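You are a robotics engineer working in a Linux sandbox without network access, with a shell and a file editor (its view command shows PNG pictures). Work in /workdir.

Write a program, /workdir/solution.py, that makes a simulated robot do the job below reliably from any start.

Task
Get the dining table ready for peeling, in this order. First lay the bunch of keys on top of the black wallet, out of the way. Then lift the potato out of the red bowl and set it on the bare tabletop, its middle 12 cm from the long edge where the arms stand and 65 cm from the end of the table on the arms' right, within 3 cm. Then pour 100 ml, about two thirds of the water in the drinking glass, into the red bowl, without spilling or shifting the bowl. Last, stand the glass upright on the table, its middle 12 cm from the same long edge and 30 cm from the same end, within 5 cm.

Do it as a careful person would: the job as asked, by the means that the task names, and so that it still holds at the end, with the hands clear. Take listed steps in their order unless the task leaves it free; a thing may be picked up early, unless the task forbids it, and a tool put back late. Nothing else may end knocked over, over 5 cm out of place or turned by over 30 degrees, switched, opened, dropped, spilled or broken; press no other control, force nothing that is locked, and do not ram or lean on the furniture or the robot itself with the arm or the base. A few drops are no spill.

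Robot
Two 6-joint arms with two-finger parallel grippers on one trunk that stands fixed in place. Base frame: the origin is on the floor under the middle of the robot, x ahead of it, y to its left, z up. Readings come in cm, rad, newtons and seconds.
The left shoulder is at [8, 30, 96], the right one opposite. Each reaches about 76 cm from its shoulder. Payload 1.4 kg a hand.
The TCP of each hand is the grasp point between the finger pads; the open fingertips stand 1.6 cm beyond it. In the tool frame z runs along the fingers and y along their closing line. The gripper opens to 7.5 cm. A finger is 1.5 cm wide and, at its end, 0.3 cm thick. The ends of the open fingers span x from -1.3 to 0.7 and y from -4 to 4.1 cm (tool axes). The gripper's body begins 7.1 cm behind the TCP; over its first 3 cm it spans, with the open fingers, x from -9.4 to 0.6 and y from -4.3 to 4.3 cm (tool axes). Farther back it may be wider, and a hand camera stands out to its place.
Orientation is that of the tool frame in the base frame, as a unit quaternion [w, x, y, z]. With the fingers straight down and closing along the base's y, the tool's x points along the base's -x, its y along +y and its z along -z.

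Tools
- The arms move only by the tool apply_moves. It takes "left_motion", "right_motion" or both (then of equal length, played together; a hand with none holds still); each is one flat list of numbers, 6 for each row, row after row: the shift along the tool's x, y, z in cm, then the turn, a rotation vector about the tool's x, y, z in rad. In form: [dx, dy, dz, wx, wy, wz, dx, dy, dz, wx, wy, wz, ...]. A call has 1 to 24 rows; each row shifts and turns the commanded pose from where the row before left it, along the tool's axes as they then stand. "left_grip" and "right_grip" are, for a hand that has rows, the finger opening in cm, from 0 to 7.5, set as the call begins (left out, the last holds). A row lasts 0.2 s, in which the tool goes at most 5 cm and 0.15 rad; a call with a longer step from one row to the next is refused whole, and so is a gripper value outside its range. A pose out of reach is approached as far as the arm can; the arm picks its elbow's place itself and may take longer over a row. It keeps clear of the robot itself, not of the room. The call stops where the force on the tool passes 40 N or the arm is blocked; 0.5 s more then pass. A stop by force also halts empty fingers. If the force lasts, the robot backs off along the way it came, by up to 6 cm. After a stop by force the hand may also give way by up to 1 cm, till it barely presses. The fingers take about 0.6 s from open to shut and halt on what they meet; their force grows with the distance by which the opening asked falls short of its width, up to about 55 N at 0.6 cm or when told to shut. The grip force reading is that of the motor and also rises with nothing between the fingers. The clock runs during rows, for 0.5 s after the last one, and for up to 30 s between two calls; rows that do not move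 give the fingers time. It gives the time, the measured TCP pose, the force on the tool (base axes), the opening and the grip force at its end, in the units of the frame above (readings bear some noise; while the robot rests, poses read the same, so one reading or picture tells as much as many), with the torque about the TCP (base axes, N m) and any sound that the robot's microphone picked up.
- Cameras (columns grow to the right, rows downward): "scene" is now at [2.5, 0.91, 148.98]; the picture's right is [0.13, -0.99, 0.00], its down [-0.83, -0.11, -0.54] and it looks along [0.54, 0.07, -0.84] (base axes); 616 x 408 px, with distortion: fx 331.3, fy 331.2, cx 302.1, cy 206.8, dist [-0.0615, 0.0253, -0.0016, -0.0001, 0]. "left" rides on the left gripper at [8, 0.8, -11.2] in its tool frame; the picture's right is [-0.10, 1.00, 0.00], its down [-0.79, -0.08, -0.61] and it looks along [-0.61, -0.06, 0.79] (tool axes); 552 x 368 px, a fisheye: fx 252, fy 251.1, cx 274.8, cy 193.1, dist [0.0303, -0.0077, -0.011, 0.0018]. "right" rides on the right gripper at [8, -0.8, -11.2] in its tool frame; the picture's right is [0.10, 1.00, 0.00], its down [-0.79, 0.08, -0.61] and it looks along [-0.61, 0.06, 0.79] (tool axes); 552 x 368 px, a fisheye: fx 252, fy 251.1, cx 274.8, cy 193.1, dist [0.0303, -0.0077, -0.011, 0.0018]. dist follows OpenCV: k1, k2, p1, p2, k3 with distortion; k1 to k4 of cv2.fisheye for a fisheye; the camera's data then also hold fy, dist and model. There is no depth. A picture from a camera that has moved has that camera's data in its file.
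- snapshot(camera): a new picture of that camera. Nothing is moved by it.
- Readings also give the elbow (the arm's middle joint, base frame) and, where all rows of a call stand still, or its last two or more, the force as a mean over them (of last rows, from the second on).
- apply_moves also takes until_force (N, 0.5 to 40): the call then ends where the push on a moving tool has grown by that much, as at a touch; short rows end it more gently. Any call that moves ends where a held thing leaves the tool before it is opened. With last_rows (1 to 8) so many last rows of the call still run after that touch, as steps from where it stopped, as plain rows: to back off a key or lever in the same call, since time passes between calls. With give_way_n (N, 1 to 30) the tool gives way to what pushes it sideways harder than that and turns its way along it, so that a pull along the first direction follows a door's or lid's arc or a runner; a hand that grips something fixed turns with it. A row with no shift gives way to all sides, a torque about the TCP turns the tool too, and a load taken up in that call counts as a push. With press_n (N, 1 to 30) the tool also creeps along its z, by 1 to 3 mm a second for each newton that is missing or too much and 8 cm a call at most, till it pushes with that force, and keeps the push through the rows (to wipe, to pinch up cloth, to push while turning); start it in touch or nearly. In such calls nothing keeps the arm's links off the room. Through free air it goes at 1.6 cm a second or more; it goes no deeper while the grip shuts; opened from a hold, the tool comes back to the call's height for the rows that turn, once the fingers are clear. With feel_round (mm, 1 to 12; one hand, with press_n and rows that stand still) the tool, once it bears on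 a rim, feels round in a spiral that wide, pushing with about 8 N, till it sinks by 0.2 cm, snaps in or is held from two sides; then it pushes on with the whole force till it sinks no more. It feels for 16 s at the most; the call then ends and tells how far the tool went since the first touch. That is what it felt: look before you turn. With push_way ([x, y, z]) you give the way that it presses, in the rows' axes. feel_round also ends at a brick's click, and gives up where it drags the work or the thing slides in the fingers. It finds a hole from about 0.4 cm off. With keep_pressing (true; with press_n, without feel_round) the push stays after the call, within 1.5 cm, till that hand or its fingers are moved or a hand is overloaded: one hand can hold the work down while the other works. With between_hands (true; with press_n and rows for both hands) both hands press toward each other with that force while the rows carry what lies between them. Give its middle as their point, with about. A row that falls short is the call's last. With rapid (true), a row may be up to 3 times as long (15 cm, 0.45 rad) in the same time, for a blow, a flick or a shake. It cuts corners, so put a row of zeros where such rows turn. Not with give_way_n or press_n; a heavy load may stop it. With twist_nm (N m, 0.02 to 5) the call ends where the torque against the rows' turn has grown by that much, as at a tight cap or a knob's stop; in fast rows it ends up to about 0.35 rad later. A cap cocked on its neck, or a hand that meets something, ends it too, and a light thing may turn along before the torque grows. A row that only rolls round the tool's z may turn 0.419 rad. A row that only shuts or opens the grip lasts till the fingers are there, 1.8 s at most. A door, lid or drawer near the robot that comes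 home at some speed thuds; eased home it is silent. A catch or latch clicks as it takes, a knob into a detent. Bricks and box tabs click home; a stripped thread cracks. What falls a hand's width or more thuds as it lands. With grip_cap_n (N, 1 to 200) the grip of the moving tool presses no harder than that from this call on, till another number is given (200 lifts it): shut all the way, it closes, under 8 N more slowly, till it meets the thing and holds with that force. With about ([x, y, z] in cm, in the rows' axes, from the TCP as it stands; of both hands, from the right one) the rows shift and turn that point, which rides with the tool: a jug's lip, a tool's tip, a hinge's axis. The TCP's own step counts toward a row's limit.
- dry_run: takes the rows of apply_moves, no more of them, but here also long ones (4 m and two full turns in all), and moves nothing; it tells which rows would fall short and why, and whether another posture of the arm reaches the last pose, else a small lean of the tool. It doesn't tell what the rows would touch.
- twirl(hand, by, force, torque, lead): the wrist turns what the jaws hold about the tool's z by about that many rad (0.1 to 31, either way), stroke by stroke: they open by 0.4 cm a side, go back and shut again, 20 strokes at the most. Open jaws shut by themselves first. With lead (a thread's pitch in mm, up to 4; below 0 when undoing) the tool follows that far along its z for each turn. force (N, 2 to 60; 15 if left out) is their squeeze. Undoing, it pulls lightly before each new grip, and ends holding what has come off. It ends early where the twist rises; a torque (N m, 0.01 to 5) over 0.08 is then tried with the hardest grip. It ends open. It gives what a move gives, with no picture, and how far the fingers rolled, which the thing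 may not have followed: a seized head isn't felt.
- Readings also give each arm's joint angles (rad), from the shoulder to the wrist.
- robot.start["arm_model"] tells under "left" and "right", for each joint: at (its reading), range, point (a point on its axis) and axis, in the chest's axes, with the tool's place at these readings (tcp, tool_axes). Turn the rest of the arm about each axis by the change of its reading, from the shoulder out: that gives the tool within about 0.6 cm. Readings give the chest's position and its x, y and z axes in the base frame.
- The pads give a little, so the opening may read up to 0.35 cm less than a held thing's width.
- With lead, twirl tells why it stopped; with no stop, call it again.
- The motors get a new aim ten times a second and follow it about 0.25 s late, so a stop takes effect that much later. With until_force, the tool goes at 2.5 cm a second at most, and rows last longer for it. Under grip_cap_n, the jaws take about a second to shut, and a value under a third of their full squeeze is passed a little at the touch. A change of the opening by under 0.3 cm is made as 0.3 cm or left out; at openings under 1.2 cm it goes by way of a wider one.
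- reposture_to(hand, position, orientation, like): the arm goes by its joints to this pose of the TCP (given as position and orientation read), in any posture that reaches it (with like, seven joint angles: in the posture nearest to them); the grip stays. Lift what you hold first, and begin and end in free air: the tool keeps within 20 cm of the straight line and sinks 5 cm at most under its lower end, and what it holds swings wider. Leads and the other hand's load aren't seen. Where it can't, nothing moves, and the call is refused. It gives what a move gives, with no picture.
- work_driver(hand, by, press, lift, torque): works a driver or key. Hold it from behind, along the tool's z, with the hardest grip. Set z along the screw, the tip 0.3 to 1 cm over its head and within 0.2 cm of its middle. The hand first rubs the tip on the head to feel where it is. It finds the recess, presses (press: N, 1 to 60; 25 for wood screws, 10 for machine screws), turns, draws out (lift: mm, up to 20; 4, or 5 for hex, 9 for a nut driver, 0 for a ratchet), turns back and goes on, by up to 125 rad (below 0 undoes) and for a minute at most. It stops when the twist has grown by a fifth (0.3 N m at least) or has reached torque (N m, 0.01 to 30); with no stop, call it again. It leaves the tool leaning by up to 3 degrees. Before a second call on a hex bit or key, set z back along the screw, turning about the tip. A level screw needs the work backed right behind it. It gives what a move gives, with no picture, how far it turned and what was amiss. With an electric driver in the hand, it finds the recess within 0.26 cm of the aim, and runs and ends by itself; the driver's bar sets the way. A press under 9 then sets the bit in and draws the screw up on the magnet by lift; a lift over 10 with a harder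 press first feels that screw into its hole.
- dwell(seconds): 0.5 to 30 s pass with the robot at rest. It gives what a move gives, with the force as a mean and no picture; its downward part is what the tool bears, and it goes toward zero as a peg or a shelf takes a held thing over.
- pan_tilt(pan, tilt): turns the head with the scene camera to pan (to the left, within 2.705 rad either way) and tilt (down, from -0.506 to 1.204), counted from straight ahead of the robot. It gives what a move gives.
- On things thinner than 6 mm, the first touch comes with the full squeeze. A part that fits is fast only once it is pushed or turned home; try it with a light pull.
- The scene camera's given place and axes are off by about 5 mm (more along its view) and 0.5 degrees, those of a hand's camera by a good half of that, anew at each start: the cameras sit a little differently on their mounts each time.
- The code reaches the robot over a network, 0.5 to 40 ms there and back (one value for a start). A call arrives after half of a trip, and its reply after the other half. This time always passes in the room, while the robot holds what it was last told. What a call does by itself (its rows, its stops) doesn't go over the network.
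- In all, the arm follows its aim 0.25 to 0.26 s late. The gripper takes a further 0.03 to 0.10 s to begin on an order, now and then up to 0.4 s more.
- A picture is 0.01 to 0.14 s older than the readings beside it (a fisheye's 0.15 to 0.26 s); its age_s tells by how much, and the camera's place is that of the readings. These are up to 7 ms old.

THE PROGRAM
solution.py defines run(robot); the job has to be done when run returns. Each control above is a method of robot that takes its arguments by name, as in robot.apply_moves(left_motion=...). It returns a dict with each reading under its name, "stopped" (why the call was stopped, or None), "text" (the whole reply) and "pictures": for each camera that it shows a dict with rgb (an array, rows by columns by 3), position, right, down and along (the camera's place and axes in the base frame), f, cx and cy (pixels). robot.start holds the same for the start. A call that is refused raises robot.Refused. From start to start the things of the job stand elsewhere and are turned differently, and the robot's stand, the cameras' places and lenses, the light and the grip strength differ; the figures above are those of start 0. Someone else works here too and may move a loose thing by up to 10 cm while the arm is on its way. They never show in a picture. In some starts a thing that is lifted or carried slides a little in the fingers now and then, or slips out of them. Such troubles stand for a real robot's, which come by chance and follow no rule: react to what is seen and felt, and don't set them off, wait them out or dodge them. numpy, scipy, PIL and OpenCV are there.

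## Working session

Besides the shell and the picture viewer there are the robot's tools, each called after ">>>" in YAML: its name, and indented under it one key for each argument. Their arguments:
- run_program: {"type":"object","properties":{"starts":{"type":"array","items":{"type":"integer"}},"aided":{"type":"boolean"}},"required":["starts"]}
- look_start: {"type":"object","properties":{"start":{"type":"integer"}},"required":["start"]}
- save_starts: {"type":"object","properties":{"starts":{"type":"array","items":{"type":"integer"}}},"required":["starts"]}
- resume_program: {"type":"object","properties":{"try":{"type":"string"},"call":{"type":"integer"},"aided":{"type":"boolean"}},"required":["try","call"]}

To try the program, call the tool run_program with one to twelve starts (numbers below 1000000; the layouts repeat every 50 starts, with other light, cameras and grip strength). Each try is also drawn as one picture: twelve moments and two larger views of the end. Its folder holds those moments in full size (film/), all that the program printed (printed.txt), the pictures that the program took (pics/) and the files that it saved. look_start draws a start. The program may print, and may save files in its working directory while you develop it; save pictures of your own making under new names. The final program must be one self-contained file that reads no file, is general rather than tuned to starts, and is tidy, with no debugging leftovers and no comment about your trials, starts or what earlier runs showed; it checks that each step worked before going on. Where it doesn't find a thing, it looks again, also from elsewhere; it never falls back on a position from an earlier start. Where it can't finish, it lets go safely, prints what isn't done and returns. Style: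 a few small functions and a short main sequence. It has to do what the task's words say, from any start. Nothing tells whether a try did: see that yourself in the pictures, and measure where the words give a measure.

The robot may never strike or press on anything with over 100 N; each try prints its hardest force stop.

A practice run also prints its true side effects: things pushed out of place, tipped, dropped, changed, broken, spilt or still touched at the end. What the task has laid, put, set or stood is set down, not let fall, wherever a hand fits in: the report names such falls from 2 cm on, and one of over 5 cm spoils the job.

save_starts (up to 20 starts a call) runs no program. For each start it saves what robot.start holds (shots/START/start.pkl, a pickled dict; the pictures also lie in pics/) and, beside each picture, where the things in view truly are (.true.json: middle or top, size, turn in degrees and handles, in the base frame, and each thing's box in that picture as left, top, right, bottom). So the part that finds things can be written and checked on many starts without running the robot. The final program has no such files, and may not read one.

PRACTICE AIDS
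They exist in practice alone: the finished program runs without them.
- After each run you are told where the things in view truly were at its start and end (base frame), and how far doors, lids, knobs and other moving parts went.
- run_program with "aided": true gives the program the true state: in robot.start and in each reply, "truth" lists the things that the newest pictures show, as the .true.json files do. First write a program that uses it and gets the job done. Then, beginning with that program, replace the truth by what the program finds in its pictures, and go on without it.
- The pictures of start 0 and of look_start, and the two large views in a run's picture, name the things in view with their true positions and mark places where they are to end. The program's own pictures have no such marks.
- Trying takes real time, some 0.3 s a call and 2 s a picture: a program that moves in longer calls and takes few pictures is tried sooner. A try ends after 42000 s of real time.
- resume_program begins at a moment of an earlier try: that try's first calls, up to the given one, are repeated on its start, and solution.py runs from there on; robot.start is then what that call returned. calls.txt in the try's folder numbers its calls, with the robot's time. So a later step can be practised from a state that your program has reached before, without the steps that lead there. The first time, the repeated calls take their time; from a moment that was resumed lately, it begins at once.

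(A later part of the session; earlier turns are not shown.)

>>> run_program:
  starts: [1,9,10,11]
  aided: true

```text
start 1: the program ran to its end; ended at 695 s after 460 calls; force stops 1, the hardest at 40 N; side effects: none; picture: runs/011_start1/film.png
truly, at the start (base frame, cm): bunch of keys middle [65.5, 7.4, 79.3], turned 179.0 degrees; wallet middle [51.3, 37.5, 79.9], turned 40.0 degrees; potato middle [61.0, -13.0, 81.7], turned 180.0 degrees; dining table top [87.0, 10.0, 79.0], turned -180.0 degrees; glass middle [53.1, -31.7, 84.5], turned 25.0 degrees; bowl middle [61.0, -13.0, 82.0], turned -180.0 degrees; charging plug middle [79.8, 30.4, 79.4], turned -108.0 degrees
truly, at the end (base frame, cm): bunch of keys middle [55.6, 10.0, 79.3], turned -5.0 degrees; wallet middle [51.3, 37.5, 79.9], turned 40.0 degrees; potato middle [61.0, -13.0, 81.7], turned 180.0 degrees; dining table top [87.0, 10.0, 79.0], turned -180.0 degrees; glass middle [53.1, -31.7, 84.5], turned 25.0 degrees; bowl middle [61.0, -13.0, 82.0], turned -180.0 degrees; charging plug middle [79.8, 30.4, 79.4], turned -108.0 degrees; phone middle [88.4, 27.7, 79.4], turned -108.0 degrees
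8, 4.29, 4.29, 4.29, 4.29] [-1.   -0.35 -0.04] 67 6 OK
TRIAL 122 (8, 25) short 0.83 [-1.24 -0.08 -0.36] 122 rise 0.07 [4.39, 4.35, 4.35, 4.35, 4.35] [-1.41 -0.25 -0.14] 118 2 OK
TRIAL 161 (14, 14) short 0.82 [-1.15 -0.01 -0.37] 161 rise 0.21 [2.49, 2.49, 2.49, 2.48] [-2.74 -0.01 -0.17] 167 5 OK
TRIAL  13 (8, 200) short 0.85 [-0.34  0.09 -0.34] 193 rise 0.33 [4.32, 3.52, 3.52, 3.52, 3.52] [-0.16  0.82  0.09] 177 6 OK
   [call 293 stopped: stopped in row 1 (left hand): the held thing left the tool; the commanded pose is now the measured one ]
TRIAL  42 (8, 25) short 0.89 [-1.07  0.58 -0.29] 222 rise 0.01 [4.35, 4.31, 4.31, 4.38, 1.34] [-1.19  0.83 -0.22] 209 7 LOST
TRIAL  51 (14, 14) short 1.27 [-1.42  0.27  0.1 ] 231 rise -0.17 [4.38, 4.38, 4.38, 4.38] [-1.73  0.88 -0.03] 226 8 OK
TRIAL 119 (8, 200) short 0.91 [-0.25  0.13 -0.28] 299 rise -0.01 [3.84, 3.76, 3.76, 3.76, 3.76] [-0.05  0.52 -0.2 ] 311 3 OK
TRIAL 162 (8, 25) short 0.81 [-0.61 -0.11 -0.39] 342 rise 0.27 [2.45, 2.39, 2.39, 2.39, 2.39] [-1.89 -0.32  0.11] 339 3 OK
TRIAL  32 (14, 14) short 0.92 [-0.95  0.16 -0.28] 32 rise -0.07 [4.35, 4.35, 4.35, 4.35] [-0.8   0.09 -0.13] 28 7 OK
TRIAL  66 (8, 200) short 0.91 [-0.59  0.   -0.29] 66 rise 0.01 [4.3, 4.24, 4.24, 4.24, 4.24] [-1.03 -0.66 -0.01] 61 5 OK
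TRIAL  93 (8, 25) short 0.84 [-0.19 -0.04 -0.35] 93 rise -0.03 [6.9, 6.88, 6.88, 6.88, 6.88] [-0.08 -0.22 -0.14] 93 2 OK
   [call 377 stopped: stopped in row 4 (left hand): the held thing left the tool; the commanded pose is now the measured one ]
TRIAL 130 (14, 14) short 1.01 [-1.26 -0.61 -0.16] 130 rise -0.03 [4.01, 1.71, 0.0, 0.0] [-0.81  0.41  0.69] 148 0 LOST
TRIAL 172 (8, 200) short 0.87 [-1.19  0.1  -0.33] 172 rise 0.11 [2.51, 2.42, 2.42, 2.41, 2.41] [-2.79 -0.14 -0.22] 165 5 OK
TRIAL  33 (8, 25) short 0.91 [-1.34  0.24 -0.28] 213 rise -0.00 [4.46, 4.43, 4.43, 4.43, 4.43] [-1.4   0.73 -0.21] 214 6 OK
TRIAL  69 (14, 14) short 0.86 [-0.22  0.03 -0.33] 249 rise 0.00 [4.36, 4.36, 4.36, 4.28] [-1.02  0.03 -0.25] 245 6 OK
TRIAL 107 (8, 200) short 0.88 [-1.11  0.09 -0.32] 287 rise -0.00 [4.39, 4.37, 4.33, 4.33, 4.33] [-0.79  0.09 -0.16] 290 8 OK
TRIAL 141 (8, 25) short 0.84 [-1.13  0.   -0.36] 321 rise 0.21 [2.52, 2.4, 2.4, 2.4, 2.39] [-1.93 -0.26  0.08] 338 3 OK
   [call 453 stopped: stopped in row 1 (left hand): the held thing left the tool; the commanded pose is now the measured one ]
TRIAL 172 (14, 14) short 0.86 [-0.72  0.12 -0.34] 352 rise 0.39 [2.46, 2.42, 2.42, 2.41] [-1.87 -0.08  0.19] 339 2 OK

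start 9: the program ran to its end; ended at 685 s after 450 calls; force stops 0; side effects: none; picture: runs/011_start9/film.png
truly, at the start (base frame, cm): bunch of keys middle [62.6, 18.4, 79.3], turned 169.0 degrees; wallet middle [56.4, 31.8, 79.9], turned 29.0 degrees; potato middle [61.0, -13.0, 81.7], turned 180.0 degrees; dining table top [87.0, 10.0, 79.0], turned -180.0 degrees; glass middle [72.3, -38.8, 84.5], turned -28.0 degrees; bowl middle [61.0, -13.0, 82.0], turned -180.0 degrees; charging plug middle [79.8, 30.4, 79.4], turned -108.0 degrees
truly, at the end (base frame, cm): bunch of keys middle [52.9, 9.1, 79.3], turned -36.0 degrees; wallet middle [56.4, 31.8, 79.9], turned 29.0 degrees; potato middle [61.0, -13.0, 81.7], turned 180.0 degrees; dining table top [87.0, 10.0, 79.0], turned -180.0 degrees; glass middle [72.3, -38.8, 84.5], turned -28.0 degrees; bowl middle [61.0, -13.0, 82.0], turned -180.0 degrees; charging plug middle [79.8, 30.4, 79.4], turned -108.0 degrees; phone middle [88.4, 27.7, 79.4], turned -108.0 degrees
2, 2.22, 2.22, 2.22] [-1.62  0.38  0.49] 146 1 OK
TRIAL  11 (8, 200) short 1.02 [-0.53 -0.08 -0.17] 191 rise 0.12 [4.31, 4.25, 4.25, 4.25, 4.25] [-1.08  0.71 -0.01] 204 3 OK
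   [call 326 stopped: stopped in row 5 (left hand): the held thing left the tool; the commanded pose is now the measured one ]
TRIAL  57 (8, 25) short 1.02 [-0.43  0.04 -0.17] 237 rise 0.03 [4.31, 4.25, 4.25, 2.2] [-1.07 -0.09 -0.02] 239 8 LOST
   [call 333 stopped: stopped in row 3 (left hand): the held thing left the tool; the commanded pose is now the measured one ]
TRIAL 149 (14, 14) short 0.99 [-0.51 -0.08 -0.2 ] 149 rise 0.60 [2.51, 2.22, 2.22, 2.22] [-1.71  0.49  0.47] 152 2 OK
   [call 346 stopped: stopped in row 2 (left hand): the held thing left the tool; the commanded pose is now the measured one ]
TRIAL 148 (8, 200) short 1.00 [-0.55 -0.21 -0.19] 148 rise 0.69 [4.07, 2.33, 2.33, 2.33, 2.33] [-2.37 -0.03  0.4 ] 157 1 OK
TRIAL   1 (8, 25) short 0.93 [-0.55  0.11 -0.26] 181 rise 0.12 [4.29, 4.29, 4.27, 4.27, 4.27] [-1.37  0.75 -0.27] 201 3 OK
TRIAL  60 (14, 14) short 1.04 [-1.    0.34 -0.14] 240 rise -0.05 [4.36, 4.36, 4.36, 4.36] [-1.23  0.31 -0.02] 249 8 OK
   [call 389 stopped: stopped in row 4 (left hand): the held thing left the tool; the commanded pose is now the measured one ]
TRIAL 118 (8, 200) short 0.92 [-0.07  0.01 -0.27] 298 rise 0.08 [3.85, 3.76, 3.76, 3.76, 3.76] [-0.02  0.55  0.01] 310 3 OK
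   [call 396 stopped: stopped in row 4 (left hand): the held thing left the tool; the commanded pose is now the measured one ]
TRIAL 145 (8, 25) short 0.91 [-0.56 -0.03 -0.29] 325 rise 0.37 [2.53, 2.4, 2.4, 2.4, 2.4] [-1.94 -0.2   0.32] 337 2 OK
TRIAL  23 (14, 14) short 0.99 [-0.9  -0.03 -0.21] 23 rise 0.01 [4.31, 4.31, 4.31, 4.31] [-0.78  0.23  0.05] 25 5 OK
   [call 423 stopped: stopped in row 2 (left hand): the held thing left the tool; the commanded pose is now the measured one ]
TRIAL  52 (8, 200) short 0.96 [-0.01 -0.24 -0.23] 52 rise 0.72 [3.54, 0.0, 0.0] [ 0.59 -1.15  3.81] 13 0 LOST
   [call 436 stopped: stopped in row 16 (left hand): the held thing left the tool; the commanded pose is now the measured one ]
TRIAL 136 (8, 25) short 1.02 [ 0.1  -0.16 -0.17] 316 rise -0.12 [3.72, 3.72, 3.67, 2.49] [-0.02  0.27 -0.09] 317 3 LOST
   [call 443 stopped: stopped in row 3 (left hand): the held thing left the tool; the commanded pose is now the measured one ]
TRIAL 131 (14, 14) short 1.05 [ 0.17  0.37 -0.13] 311 rise 0.65 [2.24, 2.24, 2.24, 2.24] [-0.05  1.02  0.44] 324 7 OK

start 10: the program ran to its end; ended at 692 s after 466 calls; force stops 0; side effects: none; picture: runs/011_start10/film.png
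truly, at the start (base frame, cm): bunch of keys middle [48.9, 10.3, 79.3], turned 13.0 degrees; wallet middle [64.0, 34.7, 79.9], turned 125.0 degrees; potato middle [61.0, -13.0, 81.7], turned 180.0 degrees; dining table top [87.0, 10.0, 79.0], turned -180.0 degrees; glass middle [66.2, -30.0, 84.5], turned -116.0 degrees; bowl middle [61.0, -13.0, 82.0], turned -180.0 degrees; charging plug middle [79.8, 30.4, 79.4], turned -108.0 degrees
truly, at the end (base frame, cm): bunch of keys middle [53.0, 9.4, 79.3], turned -30.0 degrees; wallet middle [64.0, 34.7, 79.9], turned 125.0 degrees; potato middle [61.0, -13.0, 81.7], turned 180.0 degrees; dining table top [87.0, 10.0, 79.0], turned -180.0 degrees; glass middle [66.2, -30.0, 84.5], turned -116.0 degrees; bowl middle [61.0, -13.0, 82.0], turned -180.0 degrees; charging plug middle [79.8, 30.4, 79.4], turned -108.0 degrees; phone middle [88.4, 27.7, 79.4], turned -108.0 degrees
): the held thing left the tool; the commanded pose is now the measured one ]
TRIAL  52 (14, 14) short 0.95 [-0.67 -0.07 -0.23] 232 rise 0.03 [3.4, 1.75, 0.0, 0.0] [-0.15 -0.79  2.03] 214 0 LOST
TRIAL 112 (8, 200) short 0.94 [-1.19  0.08 -0.25] 112 rise 0.03 [4.39, 4.32, 4.32, 4.32, 4.32] [-1.43  0.03 -0.14] 113 2 OK
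   [call 289 stopped: stopped in row 1 (left hand): the held thing left the tool; the commanded pose is now the measured one ]
TRIAL 148 (8, 25) short 0.84 [-1.11 -0.1  -0.36] 148 rise 0.66 [2.51, 2.18, 2.18, 2.18, 2.18] [-1.69  0.07  0.42] 146 2 OK
TRIAL   6 (14, 14) short 0.87 [-1.34 -0.12 -0.32] 186 rise 0.07 [2.48, 2.48, 2.48, 2.48] [-2.87 -0.53 -0.1 ] 163 1 OK
TRIAL  67 (8, 200) short 0.90 [-1.26  0.23 -0.28] 247 rise -0.05 [4.39, 4.32, 4.32, 4.32, 4.32] [-1.4   0.15 -0.31] 250 6 OK
TRIAL  93 (8, 25) short 0.81 [-0.24  0.27 -0.38] 273 rise 0.04 [6.9, 6.86, 6.86, 6.86, 6.86] [ 0.08  0.39 -0.14] 274 3 OK
TRIAL 124 (14, 14) short 0.86 [-0.17  0.05 -0.33] 304 rise 0.05 [3.8, 3.8, 3.8, 3.8] [-0.29  0.59 -0.16] 315 2 OK
   [call 355 stopped: stopped in row 4 (left hand): the held thing left the tool; the commanded pose is now the measured one ]
TRIAL 169 (8, 200) short 0.89 [-0.58  0.02 -0.3 ] 349 rise 0.02 [4.36, 4.26, 0.0] [-2.14 -0.2   0.77] 328 0 LOST
TRIAL  22 (8, 25) short 0.93 [-0.44  0.26 -0.27] 22 rise 0.01 [4.32, 4.29, 4.29, 4.29, 4.29] [-0.63  0.37 -0.1 ] 26 4 OK
TRIAL  78 (14, 14) short 0.81 [-0.27 -0.06 -0.38] 78 rise 0.04 [4.36, 4.36, 4.36, 4.36] [-0.97 -0.36 -0.07] 69 5 OK
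TRIAL 112 (8, 200) short 0.90 [-0.65 -0.12 -0.3 ] 112 rise -0.01 [4.39, 4.36, 4.32, 4.32, 4.32] [-1.14 -0.17 -0.16] 115 2 OK
   [call 406 stopped: stopped in row 4 (left hand): the held thing left the tool; the commanded pose is now the measured one ]
   [call 407 stopped: stopped in row 2 (left hand): the held thing left the tool; the commanded pose is now the measured one ]
TRIAL 140 (8, 25) short 0.89 [-0.6  -0.42 -0.29] 140 rise 0.52 [3.0, 0.0, 0.0] [-2.26 -0.11  4.02] 155 0 LOST
TRIAL   9 (14, 14) short 0.87 [-0.34  0.07 -0.32] 189 rise 0.08 [4.32, 4.32, 4.32, 4.32] [-1.38  0.41 -0.14] 206 3 OK
TRIAL  46 (8, 200) short 0.97 [-1.62  0.74 -0.2 ] 226 rise -0.08 [4.49, 4.42, 4.42, 4.42, 4.42] [-1.69  0.82 -0.23] 221 8 OK
TRIAL 102 (8, 25) short 0.93 [-0.66  0.12 -0.27] 282 rise -0.06 [4.39, 4.36, 4.36, 4.36, 4.36] [-0.88  0.39 -0.17] 293 4 OK
TRIAL 136 (14, 14) short 1.07 [ 0.15  0.47 -0.1 ] 316 rise -0.19 [3.76, 3.76, 3.76, 3.76] [-0.02  0.6  -0.13] 315 3 OK

start 11: the program ran to its end; ended at 685 s after 453 calls; force stops 0; side effects: none; picture: runs/011_start11/film.png
truly, at the start (base frame, cm): bunch of keys middle [63.2, 12.1, 79.3], turned 23.0 degrees; wallet middle [61.0, 36.4, 79.9], turned 109.0 degrees; potato middle [61.0, -13.0, 81.7], turned 180.0 degrees; dining table top [87.0, 10.0, 79.0], turned -180.0 degrees; glass middle [68.1, -40.5, 84.5], turned -55.0 degrees; bowl middle [61.0, -13.0, 82.0], turned -180.0 degrees; charging plug middle [79.8, 30.4, 79.4], turned -108.0 degrees
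truly, at the end (base frame, cm): bunch of keys middle [53.4, 9.3, 79.3], turned -31.0 degrees; wallet middle [61.0, 36.4, 79.9], turned 109.0 degrees; potato middle [61.0, -13.0, 81.7], turned 180.0 degrees; dining table top [87.0, 10.0, 79.0], turned -180.0 degrees; glass middle [68.1, -40.5, 84.5], turned -55.0 degrees; bowl middle [61.0, -13.0, 82.0], turned -180.0 degrees; charging plug middle [79.8, 30.4, 79.4], turned -108.0 degrees; phone middle [88.4, 27.7, 79.4], turned -108.0 degrees
t hand): the held thing left the tool; the commanded pose is now the measured one ]
TRIAL  50 (14, 14) short 1.01 [-0.62 -0.7  -0.16] 50 rise 0.50 [0.14, 0.0] [ 0.72 -0.53  3.78] 32 0 LOST
TRIAL  87 (8, 200) short 0.97 [-1.07 -0.12 -0.22] 87 rise 0.17 [2.26, 2.15, 2.15, 2.15, 2.15] [-0.49  1.04  0.26] 148 3 OK
   [call 280 stopped: stopped in row 4 (left hand): the held thing left the tool; the commanded pose is now the measured one ]
TRIAL 130 (8, 25) short 0.95 [-1.57 -0.45 -0.23] 130 rise -0.06 [4.38, 4.32, 0.99, 0.0, 0.0] [-1.56  0.31  1.06] 133 0 LOST
TRIAL 173 (14, 14) short 0.88 [-1.02 -0.14 -0.31] 173 rise 0.14 [2.46, 2.46, 2.46, 2.46] [-2.94 -0.15 -0.  ] 163 2 OK
TRIAL  47 (8, 200) short 0.94 [-1.69  0.61 -0.23] 227 rise -0.12 [4.49, 4.41, 4.41, 4.41, 4.41] [-1.74  1.03 -0.32] 221 6 OK
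TRIAL 108 (8, 25) short 0.82 [-0.62  0.24 -0.37] 288 rise 0.03 [4.41, 4.38, 4.35, 4.35, 4.35] [-0.66  0.25 -0.24] 292 7 OK
   [call 329 stopped: stopped in row 1 (left hand): the held thing left the tool; the commanded pose is now the measured one ]
TRIAL 152 (14, 14) short 0.88 [-0.03  0.01 -0.32] 332 rise 0.31 [3.13, 2.41, 2.41, 2.41] [-1.94 -0.43  0.2 ] 338 1 OK
TRIAL  15 (8, 200) short 0.91 [-0.67 -0.07 -0.29] 15 rise -0.00 [4.32, 4.29, 4.26, 4.26, 4.26] [-0.99  0.02 -0.08] 26 3 OK
   [call 356 stopped: stopped in row 3 (left hand): the held thing left the tool; the commanded pose is now the measured one ]
TRIAL  48 (8, 25) short 0.83 [ 0.1  -0.17 -0.36] 48 rise 0.52 [3.45, 0.0, 0.0] [ 0.85 -1.73  3.58] 34 0 LOST
TRIAL  83 (14, 14) short 0.80 [-0.58 -0.21 -0.39] 83 rise 0.02 [4.44, 4.44, 4.44, 4.44] [-1.23 -0.3  -0.21] 75 6 OK
   [call 380 stopped: stopped in row 4 (left hand): the held thing left the tool; the commanded pose is now the measured one ]
TRIAL 147 (8, 200) short 0.87 [-1.11 -0.03 -0.33] 147 rise 0.61 [2.93, 2.35, 2.35, 2.35, 2.35] [-2.32 -0.1   0.28] 154 1 OK
TRIAL   2 (8, 25) short 0.89 [-0.48  0.08 -0.3 ] 182 rise 0.23 [3.62, 3.6, 3.6, 3.6, 3.6] [-0.61  0.9   0.01] 181 3 OK
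TRIAL  27 (14, 14) short 0.94 [-1.46  0.23 -0.25] 207 rise 0.06 [4.32, 4.32, 4.32, 4.32] [-1.22  0.8  -0.06] 203 3 OK
TRIAL  67 (8, 200) short 0.93 [-0.73  0.33 -0.26] 247 rise -0.08 [4.47, 4.41, 4.41, 4.41, 4.41] [-1.07  0.57 -0.22] 256 7 OK
TRIAL 104 (8, 25) short 0.93 [-0.88  0.31 -0.26] 284 rise 0.00 [4.41, 4.38, 4.35, 4.35, 4.35] [-0.51  0.22 -0.21] 297 9 OK
TRIAL 135 (14, 14) short 1.12 [-0.43  0.5  -0.05] 315 rise -0.19 [3.8, 3.8, 3.8, 3.8] [-0.01  0.13 -0.08] 315 3 OK
```

```bash
cd /workdir; grep TRIAL runs/011_*/printed.txt | sed 's/runs.011_start//; s/.printed.txt:TRIAL//; s/short [0-9.]* //; s/  */ /g' | sort -s -n -k2,2
```

```text
11 0 (8, 200) [-1.02 -0.07 -0.37] 180 rise 0.11 [4.23, 2.38, 2.38, 2.38, 2.38] [-2.99 -0.45 -0.24] 160 1 OK
1 1 (8, 200) [-0.37 0.18 -0.34] 181 rise 0.01 [4.3, 4.24, 0.14, 0.0, 0.0] [-1.36 0.38 2.27] 171 0 LOST
9 1 (8, 25) [-0.55 0.11 -0.26] 181 rise 0.12 [4.29, 4.29, 4.27, 4.27, 4.27] [-1.37 0.75 -0.27] 201 3 OK
11 2 (8, 25) [-0.48 0.08 -0.3 ] 182 rise 0.23 [3.62, 3.6, 3.6, 3.6, 3.6] [-0.61 0.9 0.01] 181 3 OK
1 3 (8, 25) [-0.85 0.16 -0.12] 183 rise 0.16 [2.48, 2.45, 2.45, 2.42, 2.42] [-2.56 0.22 0.09] 166 5 OK
9 3 (14, 14) [-1.22 -0.02 -0.25] 183 rise 0.15 [2.46, 0.0] [-3.04 -0.52 2.49] 162 0 LOST
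10 4 (8, 25) [-0.9 -0.19 -0.31] 184 rise 0.06 [4.29, 4.26, 4.26, 4.26, 4.26] [-1.48 0.43 -0.13] 201 4 OK
10 6 (14, 14) [-1.34 -0.12 -0.32] 186 rise 0.07 [2.48, 2.48, 2.48, 2.48] [-2.87 -0.53 -0.1 ] 163 1 OK
11 7 (8, 25) [-0.23 0.04 -0.28] 7 rise 0.02 [4.35, 4.32, 4.29, 4.29, 4.29] [-1.01 -0.06 -0.09] 27 5 OK
10 9 (14, 14) [-0.34 0.07 -0.32] 189 rise 0.08 [4.32, 4.32, 4.32, 4.32] [-1.38 0.41 -0.14] 206 3 OK
9 11 (8, 200) [-0.53 -0.08 -0.17] 191 rise 0.12 [4.31, 4.25, 4.25, 4.25, 4.25] [-1.08 0.71 -0.01] 204 3 OK
1 13 (8, 200) [-0.34 0.09 -0.34] 193 rise 0.33 [4.32, 3.52, 3.52, 3.52, 3.52] [-0.16 0.82 0.09] 177 6 OK
1 14 (14, 14) [-1.2 0.21 -0.3 ] 194 rise 0.02 [4.29, 4.29, 4.29, 4.29] [-1.32 0.74 -0.24] 200 3 OK
11 15 (8, 200) [-0.67 -0.07 -0.29] 15 rise -0.00 [4.32, 4.29, 4.26, 4.26, 4.26] [-0.99 0.02 -0.08] 26 3 OK
9 16 (8, 25) [-0.82 -0.04 -0.22] 196 rise 0.22 [4.4, 3.59, 3.59, 3.56, 3.56] [-0.32 0.59 0.11] 176 3 OK
11 18 (8, 25) [-1.26 0.02 -0.48] 198 rise 0.06 [4.41, 4.29, 4.29, 4.29, 4.29] [-1.31 0.64 -0.35] 202 2 OK
10 22 (8, 25) [-0.44 0.26 -0.27] 22 rise 0.01 [4.32, 4.29, 4.29, 4.29, 4.29] [-0.63 0.37 -0.1 ] 26 4 OK
9 23 (8, 25) [-0.22 0.01 -0.13] 23 rise -0.10 [4.36, 4.33, 4.29, 4.29, 4.29] [-0.65 0.19 0.07] 26 7 OK
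9 23 (14, 14) [-0.9 -0.03 -0.21] 23 rise 0.01 [4.31, 4.31, 4.31, 4.31] [-0.78 0.23 0.05] 25 5 OK
9 24 (14, 14) [-1.4 -0.17 -0.15] 204 rise -0.04 [4.33, 4.31, 4.31, 4.31] [-1.42 0.47 -0.13] 207 1 OK
9 26 (8, 200) [-0.66 0.22 -0.23] 206 rise 0.67 [4.31, 0.0, 0.0] [-1.75 -0.56 3.94] 203 0 LOST
11 27 (14, 14) [-1.03 -0.02 -0.29] 27 rise 0.02 [4.32, 4.32, 4.32, 4.32] [-0.77 0.2 -0.09] 26 4 OK
11 27 (14, 14) [-1.46 0.23 -0.25] 207 rise 0.06 [4.32, 4.32, 4.32, 4.32] [-1.22 0.8 -0.06] 203 3 OK
1 28 (8, 25) [-0.67 0.19 -0.27] 208 rise 0.91 [4.07, 0.0, 0.0] [-1.1 -0.43 4. ] 198 0 LOST
9 28 (8, 200) [-0.89 -0.07 -0.19] 28 rise 0.03 [4.36, 4.29, 4.27, 4.27, 4.27] [-0.73 0.28 0.02] 28 4 OK
1 32 (14, 14) [-0.95 0.16 -0.28] 32 rise -0.07 [4.35, 4.35, 4.35, 4.35] [-0.8 0.09 -0.13] 28 7 OK
1 33 (8, 25) [-1.34 0.24 -0.28] 213 rise -0.00 [4.46, 4.43, 4.43, 4.43, 4.43] [-1.4 0.73 -0.21] 214 6 OK
1 34 (14, 14) [-0.05 0.06 -0.28] 34 rise 0.70 [2.04, 0.0] [-0.94 -0.46 3.82] 27 0 LOST
10 34 (8, 200) [-0.08 -0.01 -0.34] 34 rise 0.82 [1.19, 0.0, 0.0] [-0.77 -0.55 3.85] 26 0 LOST
1 42 (8, 200) [-0.14 0.19 -0.26] 42 rise 0.01 [4.36, 4.28, 4.26, 4.28, 4.28] [-0.78 0.12 -0.16] 28 6 OK
1 42 (8, 25) [-1.07 0.58 -0.29] 222 rise 0.01 [4.35, 4.31, 4.31, 4.38, 1.34] [-1.19 0.83 -0.22] 209 7 LOST
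10 43 (8, 200) [-1.42 0.6 -0.22] 223 rise -0.08 [4.36, 4.29, 4.29, 4.29, 4.29] [-1.35 0.54 -0.26] 205 5 OK
10 46 (14, 14) [-0.18 -0.24 -0.16] 46 rise -0.09 [3.56, 3.53, 3.53, 3.53] [ 0.08 -0.74 -0.02] 42 6 OK
10 46 (8, 200) [-1.62 0.74 -0.2 ] 226 rise -0.08 [4.49, 4.42, 4.42, 4.42, 4.42] [-1.69 0.82 -0.23] 221 8 OK
11 47 (8, 200) [-1.69 0.61 -0.23] 227 rise -0.12 [4.49, 4.41, 4.41, 4.41, 4.41] [-1.74 1.03 -0.32] 221 6 OK
11 48 (8, 25) [ 0.1 -0.17 -0.36] 48 rise 0.52 [3.45, 0.0, 0.0] [ 0.85 -1.73 3.58] 34 0 LOST
9 49 (14, 14) [ 0.01 -0.42 -0.19] 49 rise 0.01 [3.54, 1.76, 0.0, 0.0] [ 0.39 -0.97 2.58] 41 0 LOST
11 50 (14, 14) [-0.62 -0.7 -0.16] 50 rise 0.50 [0.14, 0.0] [ 0.72 -0.53 3.78] 32 0 LOST
1 51 (14, 14) [-1.42 0.27 0.1 ] 231 rise -0.17 [4.38, 4.38, 4.38, 4.38] [-1.73 0.88 -0.03] 226 8 OK
10 52 (14, 14) [-0.67 -0.07 -0.23] 232 rise 0.03 [3.4, 1.75, 0.0, 0.0] [-0.15 -0.79 2.03] 214 0 LOST
9 52 (8, 200) [-0.01 -0.24 -0.23] 52 rise 0.72 [3.54, 0.0, 0.0] [ 0.59 -1.15 3.81] 13 0 LOST
1 54 (14, 14) [-0.73 0.02 -0.31] 234 rise -0.03 [3.43, 3.43, 3.43, 3.43] [-0.04 -0.56 -0.27] 215 4 OK
1 56 (8, 200) [-0.12 -5.33 -0.21] 236 rise -0.02 [0.0, 0.0, 0.0] [-0.1 -5.57 2.43] 236 0 LOST
9 57 (8, 25) [-0.43 0.04 -0.17] 237 rise 0.03 [4.31, 4.25, 4.25, 2.2] [-1.07 -0.09 -0.02] 239 8 LOST
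10 59 (8, 25) [-0.51 -0.25 -0.28] 59 rise -0.04 [4.32, 4.29, 4.29, 4.29, 4.29] [-0.7 -0.57 -0.14] 61 7 OK
11 60 (8, 25) [-0.94 0.06 -0.43] 240 rise 0.02 [4.35, 4.32, 4.32, 4.32, 4.32] [-1.09 0.23 -0.28] 244 7 OK
9 60 (14, 14) [-1. 0.34 -0.14] 240 rise -0.05 [4.36, 4.36, 4.36, 4.36] [-1.23 0.31 -0.02] 249 8 OK
11 61 (8, 200) [-0.18 -0.1 -0.17] 61 rise 0.53 [3.57, 0.0, 0.0] [1.02 0. 3.85] 8 0 LOST
11 62 (8, 200) [-0.5 -0.26 -0.28] 62 rise 0.50 [4.21, 0.0, 0.0] [-0.19 -1.79 3.62] 38 0 LOST
11 64 (14, 14) [-0.84 0.61 -0.2 ] 244 rise -0.05 [4.41, 4.41, 4.41, 4.41] [-1.16 0.45 -0.12] 254 7 OK
1 65 (8, 200) [-0.46 -0.17 -0.21] 65 rise -0.09 [4.38, 4.29, 4.29, 4.29, 4.29] [-1. -0.35 -0.04] 67 6 OK
1 66 (8, 200) [-0.59 0. -0.29] 66 rise 0.01 [4.3, 4.24, 4.24, 4.24, 4.24] [-1.03 -0.66 -0.01] 61 5 OK
10 66 (14, 14) [-1.03 -0.01 -0.29] 246 rise 0.04 [4.36, 4.36, 4.36, 4.36] [-1.34 0.25 -0.2 ] 249 8 OK
1 67 (8, 25) [-0.67 -0.03 -0.35] 67 rise -0.01 [4.36, 4.31, 4.31, 4.3, 4.3] [-1.12 -0.4 -0.25] 62 5 OK
10 67 (8, 200) [-1.26 0.23 -0.28] 247 rise -0.05 [4.39, 4.32, 4.32, 4.32, 4.32] [-1.4 0.15 -0.31] 250 6 OK
11 67 (8, 200) [-0.73 0.33 -0.26] 247 rise -0.08 [4.47, 4.41, 4.41, 4.41, 4.41] [-1.07 0.57 -0.22] 256 7 OK
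9 67 (8, 25) [-1.09 0.1 -0.27] 247 rise 0.06 [4.38, 4.36, 4.33, 4.31, 4.31] [-1.34 0.3 -0.17] 250 6 OK
1 69 (14, 14) [-0.22 0.03 -0.33] 249 rise 0.00 [4.36, 4.36, 4.36, 4.28] [-1.02 0.03 -0.25] 245 6 OK
1 72 (8, 200) [-0.97 0.08 -0.36] 252 rise 0.01 [4.46, 4.38, 4.38, 4.38, 4.38] [-1.06 0.52 -0.18] 254 6 OK
9 73 (14, 14) [-1.21 -0.11 -0.24] 253 rise -0.00 [4.38, 2.84, 0.0, 0.0] [-1.8 0.42 2.43] 250 0 LOST
1 78 (8, 25) [-0.66 -0.06 -0.28] 78 rise -0.03 [4.35, 4.32, 4.32, 4.32, 4.32] [-1.19 -0.41 -0.1 ] 68 5 OK
10 78 (14, 14) [-0.27 -0.06 -0.38] 78 rise 0.04 [4.36, 4.36, 4.36, 4.36] [-0.97 -0.36 -0.07] 69 5 OK
9 78 (8, 200) [-0.79 0.37 -0.23] 258 rise 0.02 [4.44, 4.4, 4.4, 0.0] [-1.11 0.58 -0.12] 255 8 LOST
11 79 (8, 25) [-0.42 -0.2 -0.31] 79 rise 0.04 [4.38, 4.32, 4.32, 4.32, 4.32] [-1.24 -0.54 -0.12] 66 6 OK
10 80 (8, 200) [-0.56 -0.52 -0.15] 80 rise 0.23 [0.0, 0.0, 0.0] [-2.03 -1.47 2.47] 65 0 LOST
10 80 (8, 25) [-0.3 -0.03 -0.35] 260 rise 0.01 [3.56, 3.56, 3.53, 3.53, 3.53] [ 1.7 -0.71 -0.11] 211 2 OK
9 82 (8, 25) [-1.07 -0.12 -0.29] 82 rise 0.02 [4.44, 4.4, 4.4, 4.4, 4.4] [-1.33 -0.25 -0.03] 74 5 OK
11 83 (14, 14) [-0.58 -0.21 -0.39] 83 rise 0.02 [4.44, 4.44, 4.44, 4.44] [-1.23 -0.3 -0.21] 75 6 OK
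9 84 (8, 200) [-0.26 0.01 -0.32] 84 rise 0.04 [4.44, 4.4, 4.38, 4.38, 4.38] [-1.06 -0.16 -0.16] 74 5 OK
10 86 (8, 200) [-0.86 -0.23 -0.28] 86 rise 0.09 [2.38, 0.0, 0.0] [-2.5 -0.63 3.37] 91 0 LOST
11 86 (8, 200) [-0.8 -0.1 -0.17] 86 rise 0.21 [2.23, 2.17, 2.17, 2.17, 2.17] [-0.87 0.74 0.24] 147 2 OK
11 87 (8, 200) [-1.07 -0.12 -0.22] 87 rise 0.17 [2.26, 2.15, 2.15, 2.15, 2.15] [-0.49 1.04 0.26] 148 3 OK
11 90 (8, 25) [-1.36 -0.19 -0.23] 90 rise -0.24 [0.81, 0.78, 0.78, 0.78, 0.78] [ 0.76 1.96 -0.21] 147 3 OK
1 93 (8, 25) [-0.19 -0.04 -0.35] 93 rise -0.03 [6.9, 6.88, 6.88, 6.88, 6.88] [-0.08 -0.22 -0.14] 93 2 OK
10 93 (8, 25) [-0.24 0.27 -0.38] 273 rise 0.04 [6.9, 6.86, 6.86, 6.86, 6.86] [ 0.08 0.39 -0.14] 274 3 OK
9 93 (8, 25) [-0.34 -0.01 -0.23] 93 rise -0.06 [6.93, 6.89, 6.89, 6.89, 6.89] [-0.27 -0.06 -0.24] 93 1 OK
1 97 (14, 14) [-0.37 0.09 -0.35] 97 rise -0.03 [3.6, 0.0] [-0.38 0.21 2.46] 146 0 LOST
10 102 (8, 25) [-0.66 0.12 -0.27] 282 rise -0.06 [4.39, 4.36, 4.36, 4.36, 4.36] [-0.88 0.39 -0.17] 293 4 OK
1 103 (8, 200) [-0.94 -0.02 -0.36] 283 rise 0.03 [4.4, 4.33, 4.33, 4.33, 4.33] [-0.69 0.19 -0.21] 294 4 OK
11 103 (14, 14) [-0.24 0.32 -0.27] 283 rise 0.06 [3.8, 3.8, 3.8, 3.8] [-0.14 0.4 -0.1 ] 310 3 OK
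11 104 (8, 25) [-0.88 0.31 -0.26] 284 rise 0.00 [4.41, 4.38, 4.35, 4.35, 4.35] [-0.51 0.22 -0.21] 297 9 OK
9 106 (14, 14) [-0.98 0.52 -0.2 ] 286 rise 0.04 [3.78, 1.8, 0.07, 0.07] [0.19 0.58 2.6 ] 318 0 OK
1 107 (8, 200) [-1.11 0.09 -0.32] 287 rise -0.00 [4.39, 4.37, 4.33, 4.33, 4.33] [-0.79 0.09 -0.16] 290 8 OK
11 108 (8, 25) [-0.62 0.24 -0.37] 288 rise 0.03 [4.41, 4.38, 4.35, 4.35, 4.35] [-0.66 0.25 -0.24] 292 7 OK
10 112 (8, 200) [-1.19 0.08 -0.25] 112 rise 0.03 [4.39, 4.32, 4.32, 4.32, 4.32] [-1.43 0.03 -0.14] 113 2 OK
10 112 (8, 200) [-0.65 -0.12 -0.3 ] 112 rise -0.01 [4.39, 4.36, 4.32, 4.32, 4.32] [-1.14 -0.17 -0.16] 115 2 OK
11 112 (14, 14) [-0.19 -0.16 -0.34] 112 rise 0.04 [4.38, 4.38, 4.38, 4.38] [-1.38 -0.12 -0.21] 115 1 OK
10 117 (8, 25) [-0.34 0.02 -0.27] 117 rise -0.12 [3.6, 3.56, 3.56, 3.56, 3.56] [-0.08 0.2 -0.21] 147 3 OK
11 118 (8, 200) [-0.44 0.2 -0.32] 298 rise 0.14 [3.83, 3.77, 0.0] [-0.5 0.49 1.14] 327 0 LOST
9 118 (8, 200) [-0.07 0.01 -0.27] 298 rise 0.08 [3.85, 3.76, 3.76, 3.76, 3.76] [-0.02 0.55 0.01] 310 3 OK
1 119 (8, 200) [-0.25 0.13 -0.28] 299 rise -0.01 [3.84, 3.76, 3.76, 3.76, 3.76] [-0.05 0.52 -0.2 ] 311 3 OK
9 119 (8, 25) [-0.23 0.04 -0.18] 299 rise -0.06 [3.83, 3.81, 3.81, 3.63, 3.63] [-0.23 0.62 -0.07] 311 3 OK
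1 120 (8, 25) [-0.64 0.01 -0.31] 300 rise 0.01 [4.38, 4.36, 4.35, 4.35, 4.35] [-0.71 0.32 -0.12] 300 3 OK
1 122 (8, 25) [-1.24 -0.08 -0.36] 122 rise 0.07 [4.39, 4.35, 4.35, 4.35, 4.35] [-1.41 -0.25 -0.14] 118 2 OK
10 124 (14, 14) [-1.07 0.09 -0.33] 124 rise -0.02 [4.39, 4.39, 4.39, 4.39] [-1.17 -0.36 -0.14] 119 2 OK
10 124 (14, 14) [-0.17 0.05 -0.33] 304 rise 0.05 [3.8, 3.8, 3.8, 3.8] [-0.29 0.59 -0.16] 315 2 OK
10 125 (14, 14) [-1.82 -0.13 0.06] 125 rise -0.08 [0.1, 0.1, 0.1, 0.1] [-2.06 -1.16 -0.02] 158 4 OK
10 126 (8, 200) [-0.01 0.3 -0.25] 306 rise 0.04 [3.83, 3.76, 3.76, 3.56, 3.56] [-0.13 0.61 -0.17] 313 3 OK
9 126 (8, 25) [-0.3 -0.2 -0.27] 126 rise 0.03 [3.63, 3.59, 3.59, 3.59, 3.59] [-0.15 0.41 -0.12] 148 3 OK
11 129 (8, 25) [-1.57 -0.53 -0.27] 129 rise -0.01 [4.38, 4.32, 2.55, 0.0, 0.0] [-1.83 0.14 1.16] 132 0 LOST
1 130 (14, 14) [-1.26 -0.61 -0.16] 130 rise -0.03 [4.01, 1.71, 0.0, 0.0] [-0.81 0.41 0.69] 148 0 LOST
11 130 (8, 25) [-1.57 -0.45 -0.23] 130 rise -0.06 [4.38, 4.32, 0.99, 0.0, 0.0] [-1.56 0.31 1.06] 133 0 LOST
9 131 (14, 14) [ 0.17 0.37 -0.13] 311 rise 0.65 [2.24, 2.24, 2.24, 2.24] [-0.05 1.02 0.44] 324 7 OK
11 135 (14, 14) [-0.43 0.5 -0.05] 315 rise -0.19 [3.8, 3.8, 3.8, 3.8] [-0.01 0.13 -0.08] 315 3 OK
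1 136 (14, 14) [-1.25 -0.37 -0.3 ] 136 rise 0.21 [3.07, 1.88, 0.0, 0.0] [-1.92 0.71 0.5 ] 161 0 LOST
10 136 (14, 14) [ 0.15 0.47 -0.1 ] 316 rise -0.19 [3.76, 3.76, 3.76, 3.76] [-0.02 0.6 -0.13] 315 3 OK
9 136 (8, 25) [ 0.1 -0.16 -0.17] 316 rise -0.12 [3.72, 3.72, 3.67, 2.49] [-0.02 0.27 -0.09] 317 3 LOST
10 140 (8, 25) [-0.6 -0.42 -0.29] 140 rise 0.52 [3.0, 0.0, 0.0] [-2.26 -0.11 4.02] 155 0 LOST
1 141 (8, 25) [-1.13 0. -0.36] 321 rise 0.21 [2.52, 2.4, 2.4, 2.4, 2.39] [-1.93 -0.26 0.08] 338 3 OK
9 141 (8, 200) [-1.1 0.06 -0.3 ] 141 rise 0.57 [2.73, 2.16, 2.16, 2.16, 2.16] [-1.65 0.36 0.56] 148 3 OK
9 143 (14, 14) [-0.62 -0.19 -0.23] 143 rise 0.58 [2.62, 2.22, 2.22, 2.22] [-1.62 0.38 0.49] 146 1 OK
9 145 (8, 25) [-0.56 -0.03 -0.29] 325 rise 0.37 [2.53, 2.4, 2.4, 2.4, 2.4] [-1.94 -0.2 0.32] 337 2 OK
9 146 (14, 14) [-1.12 -0.1 -0.19] 146 rise 0.54 [2.46, 1.17, 0.0, 0.0] [-1.94 -0.34 4.1 ] 158 0 LOST
11 147 (8, 200) [-1.11 -0.03 -0.33] 147 rise 0.61 [2.93, 2.35, 2.35, 2.35, 2.35] [-2.32 -0.1 0.28] 154 1 OK
10 148 (8, 25) [-1.11 -0.1 -0.36] 148 rise 0.66 [2.51, 2.18, 2.18, 2.18, 2.18] [-1.69 0.07 0.42] 146 2 OK
11 148 (8, 200) [-0.36 0.1 -0.35] 328 rise 0.32 [2.44, 2.35, 2.35, 2.35, 2.35] [-1.82 -0.4 0.26] 339 4 OK
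9 148 (8, 200) [-0.06 0.25 -0.22] 328 rise 0.42 [2.88, 2.4, 2.4, 2.4, 2.4] [-2.06 -0.12 0.3 ] 335 1 OK
9 148 (8, 200) [-0.55 -0.21 -0.19] 148 rise 0.69 [4.07, 2.33, 2.33, 2.33, 2.33] [-2.37 -0.03 0.4 ] 157 1 OK
9 149 (14, 14) [-0.51 -0.08 -0.2 ] 149 rise 0.60 [2.51, 2.22, 2.22, 2.22] [-1.71 0.49 0.47] 152 2 OK
9 151 (14, 14) [-0.46 0.15 -0.21] 331 rise 0.19 [2.44, 2.42, 0.0] [-1.89 -0.17 0.27] 338 3 LOST
11 152 (14, 14) [-0.03 0.01 -0.32] 332 rise 0.31 [3.13, 2.41, 2.41, 2.41] [-1.94 -0.43 0.2 ] 338 1 OK
10 153 (8, 200) [-0.84 0.07 -0.36] 153 rise 1.06 [3.43, 0.0, 0.0] [-1.6 0.57 3.71] 143 0 LOST
1 154 (8, 200) [-0.41 -0.06 -0.32] 154 rise 0.51 [2.69, 2.18, 2.18, 2.18, 2.18] [-1.34 0.57 0.19] 149 1 OK
9 158 (8, 200) [-0.1 -0.1 -0.29] 158 rise 0.61 [3.17, 0.0, 0.0] [-0.5 -0.79 3.95] 91 0 LOST
1 161 (14, 14) [-1.15 -0.01 -0.37] 161 rise 0.21 [2.49, 2.49, 2.49, 2.48] [-2.74 -0.01 -0.17] 167 5 OK
1 162 (8, 25) [-0.35 0.03 -0.29] 342 rise 0.21 [2.53, 2.48, 2.4, 2.4, 2.39] [-1.7 -0.34 0.21] 339 2 OK
1 162 (8, 25) [-0.61 -0.11 -0.39] 342 rise 0.27 [2.45, 2.39, 2.39, 2.39, 2.39] [-1.89 -0.32 0.11] 339 3 OK
11 162 (14, 14) [-0.78 -0.19 -0.34] 162 rise 0.29 [3.13, 1.13, 0.0, 0.0] [-0.91 0.87 0.81] 157 0 LOST
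10 164 (8, 25) [-1.16 0.14 -0.27] 344 rise -0.05 [2.44, 2.41, 2.41, 2.41, 2.41] [-2.59 -0.44 -0.11] 339 2 OK
9 167 (8, 25) [-0.89 -0.07 -0.25] 167 rise 0.02 [4.58, 4.58, 4.44, 2.42] [-1.31 -0.49 -0.09] 160 1 LOST
11 168 (8, 200) [-0.4 0.02 -0.32] 168 rise 0.80 [3.19, 0.0, 0.0] [-2.9 1.56 3.97] 161 0 LOST
10 169 (8, 200) [-0.58 0.02 -0.3 ] 349 rise 0.02 [4.36, 4.26, 0.0] [-2.14 -0.2 0.77] 328 0 LOST
11 169 (8, 25) [-0.79 -0.02 -0.31] 349 rise 0.02 [2.44, 2.41, 2.41, 2.41, 2.41] [-2.5 -0.5 -0.07] 337 2 OK
10 170 (8, 25) [-0.92 -0.02 -0.26] 170 rise 0.14 [4.75, 4.49, 4.36, 4.36, 4.36] [-1.27 -0.82 0.01] 159 3 OK
1 172 (8, 200) [-1.19 0.1 -0.33] 172 rise 0.11 [2.51, 2.42, 2.42, 2.41, 2.41] [-2.79 -0.14 -0.22] 165 5 OK
1 172 (14, 14) [-0.72 0.12 -0.34] 352 rise 0.39 [2.46, 2.42, 2.42, 2.41] [-1.87 -0.08 0.19] 339 2 OK
10 172 (14, 14) [-0.98 -0.15 -0.31] 352 rise -0.01 [2.44, 2.44, 2.44, 2.44] [-2.55 -0.37 -0.07] 338 1 OK
1 173 (14, 14) [-1.04 0.2 -0.33] 353 rise 0.01 [2.42, 0.23, 0.0, 0.0] [-2.99 -0.09 2.36] 350 0 LOST
11 173 (14, 14) [-1.02 -0.14 -0.31] 173 rise 0.14 [2.46, 2.46, 2.46, 2.46] [-2.94 -0.15 -0. ] 163 2 OK
10 175 (8, 25) [-0.73 -0.04 -0.32] 355 rise 0.04 [2.48, 2.41, 2.41, 2.41, 2.41] [-2.46 -0.41 -0.01] 339 2 OK
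11 176 (14, 14) [-0.34 -0.2 -0.44] 176 rise 0.03 [4.96, 1.8, 0.0, 0.0] [0.09 0.58 0.73] 172 0 LOST
9 176 (8, 200) [-0.71 -0.04 -0.26] 176 rise 0.07 [2.51, 2.4, 2.4, 2.4, 2.4] [-2.74 -0.39 -0.14] 163 4 OK
10 177 (14, 14) [-0.76 0.15 -0.34] 177 rise 0.09 [4.29, 3.56, 3.56, 3.56] [-0.66 0.64 0.02] 177 2 OK
10 178 (8, 200) [-0.39 0.02 -0.34] 178 rise 0.81 [4.98, 0.0, 0.0] [0.59 0.42 3.74] 149 0 LOST
```

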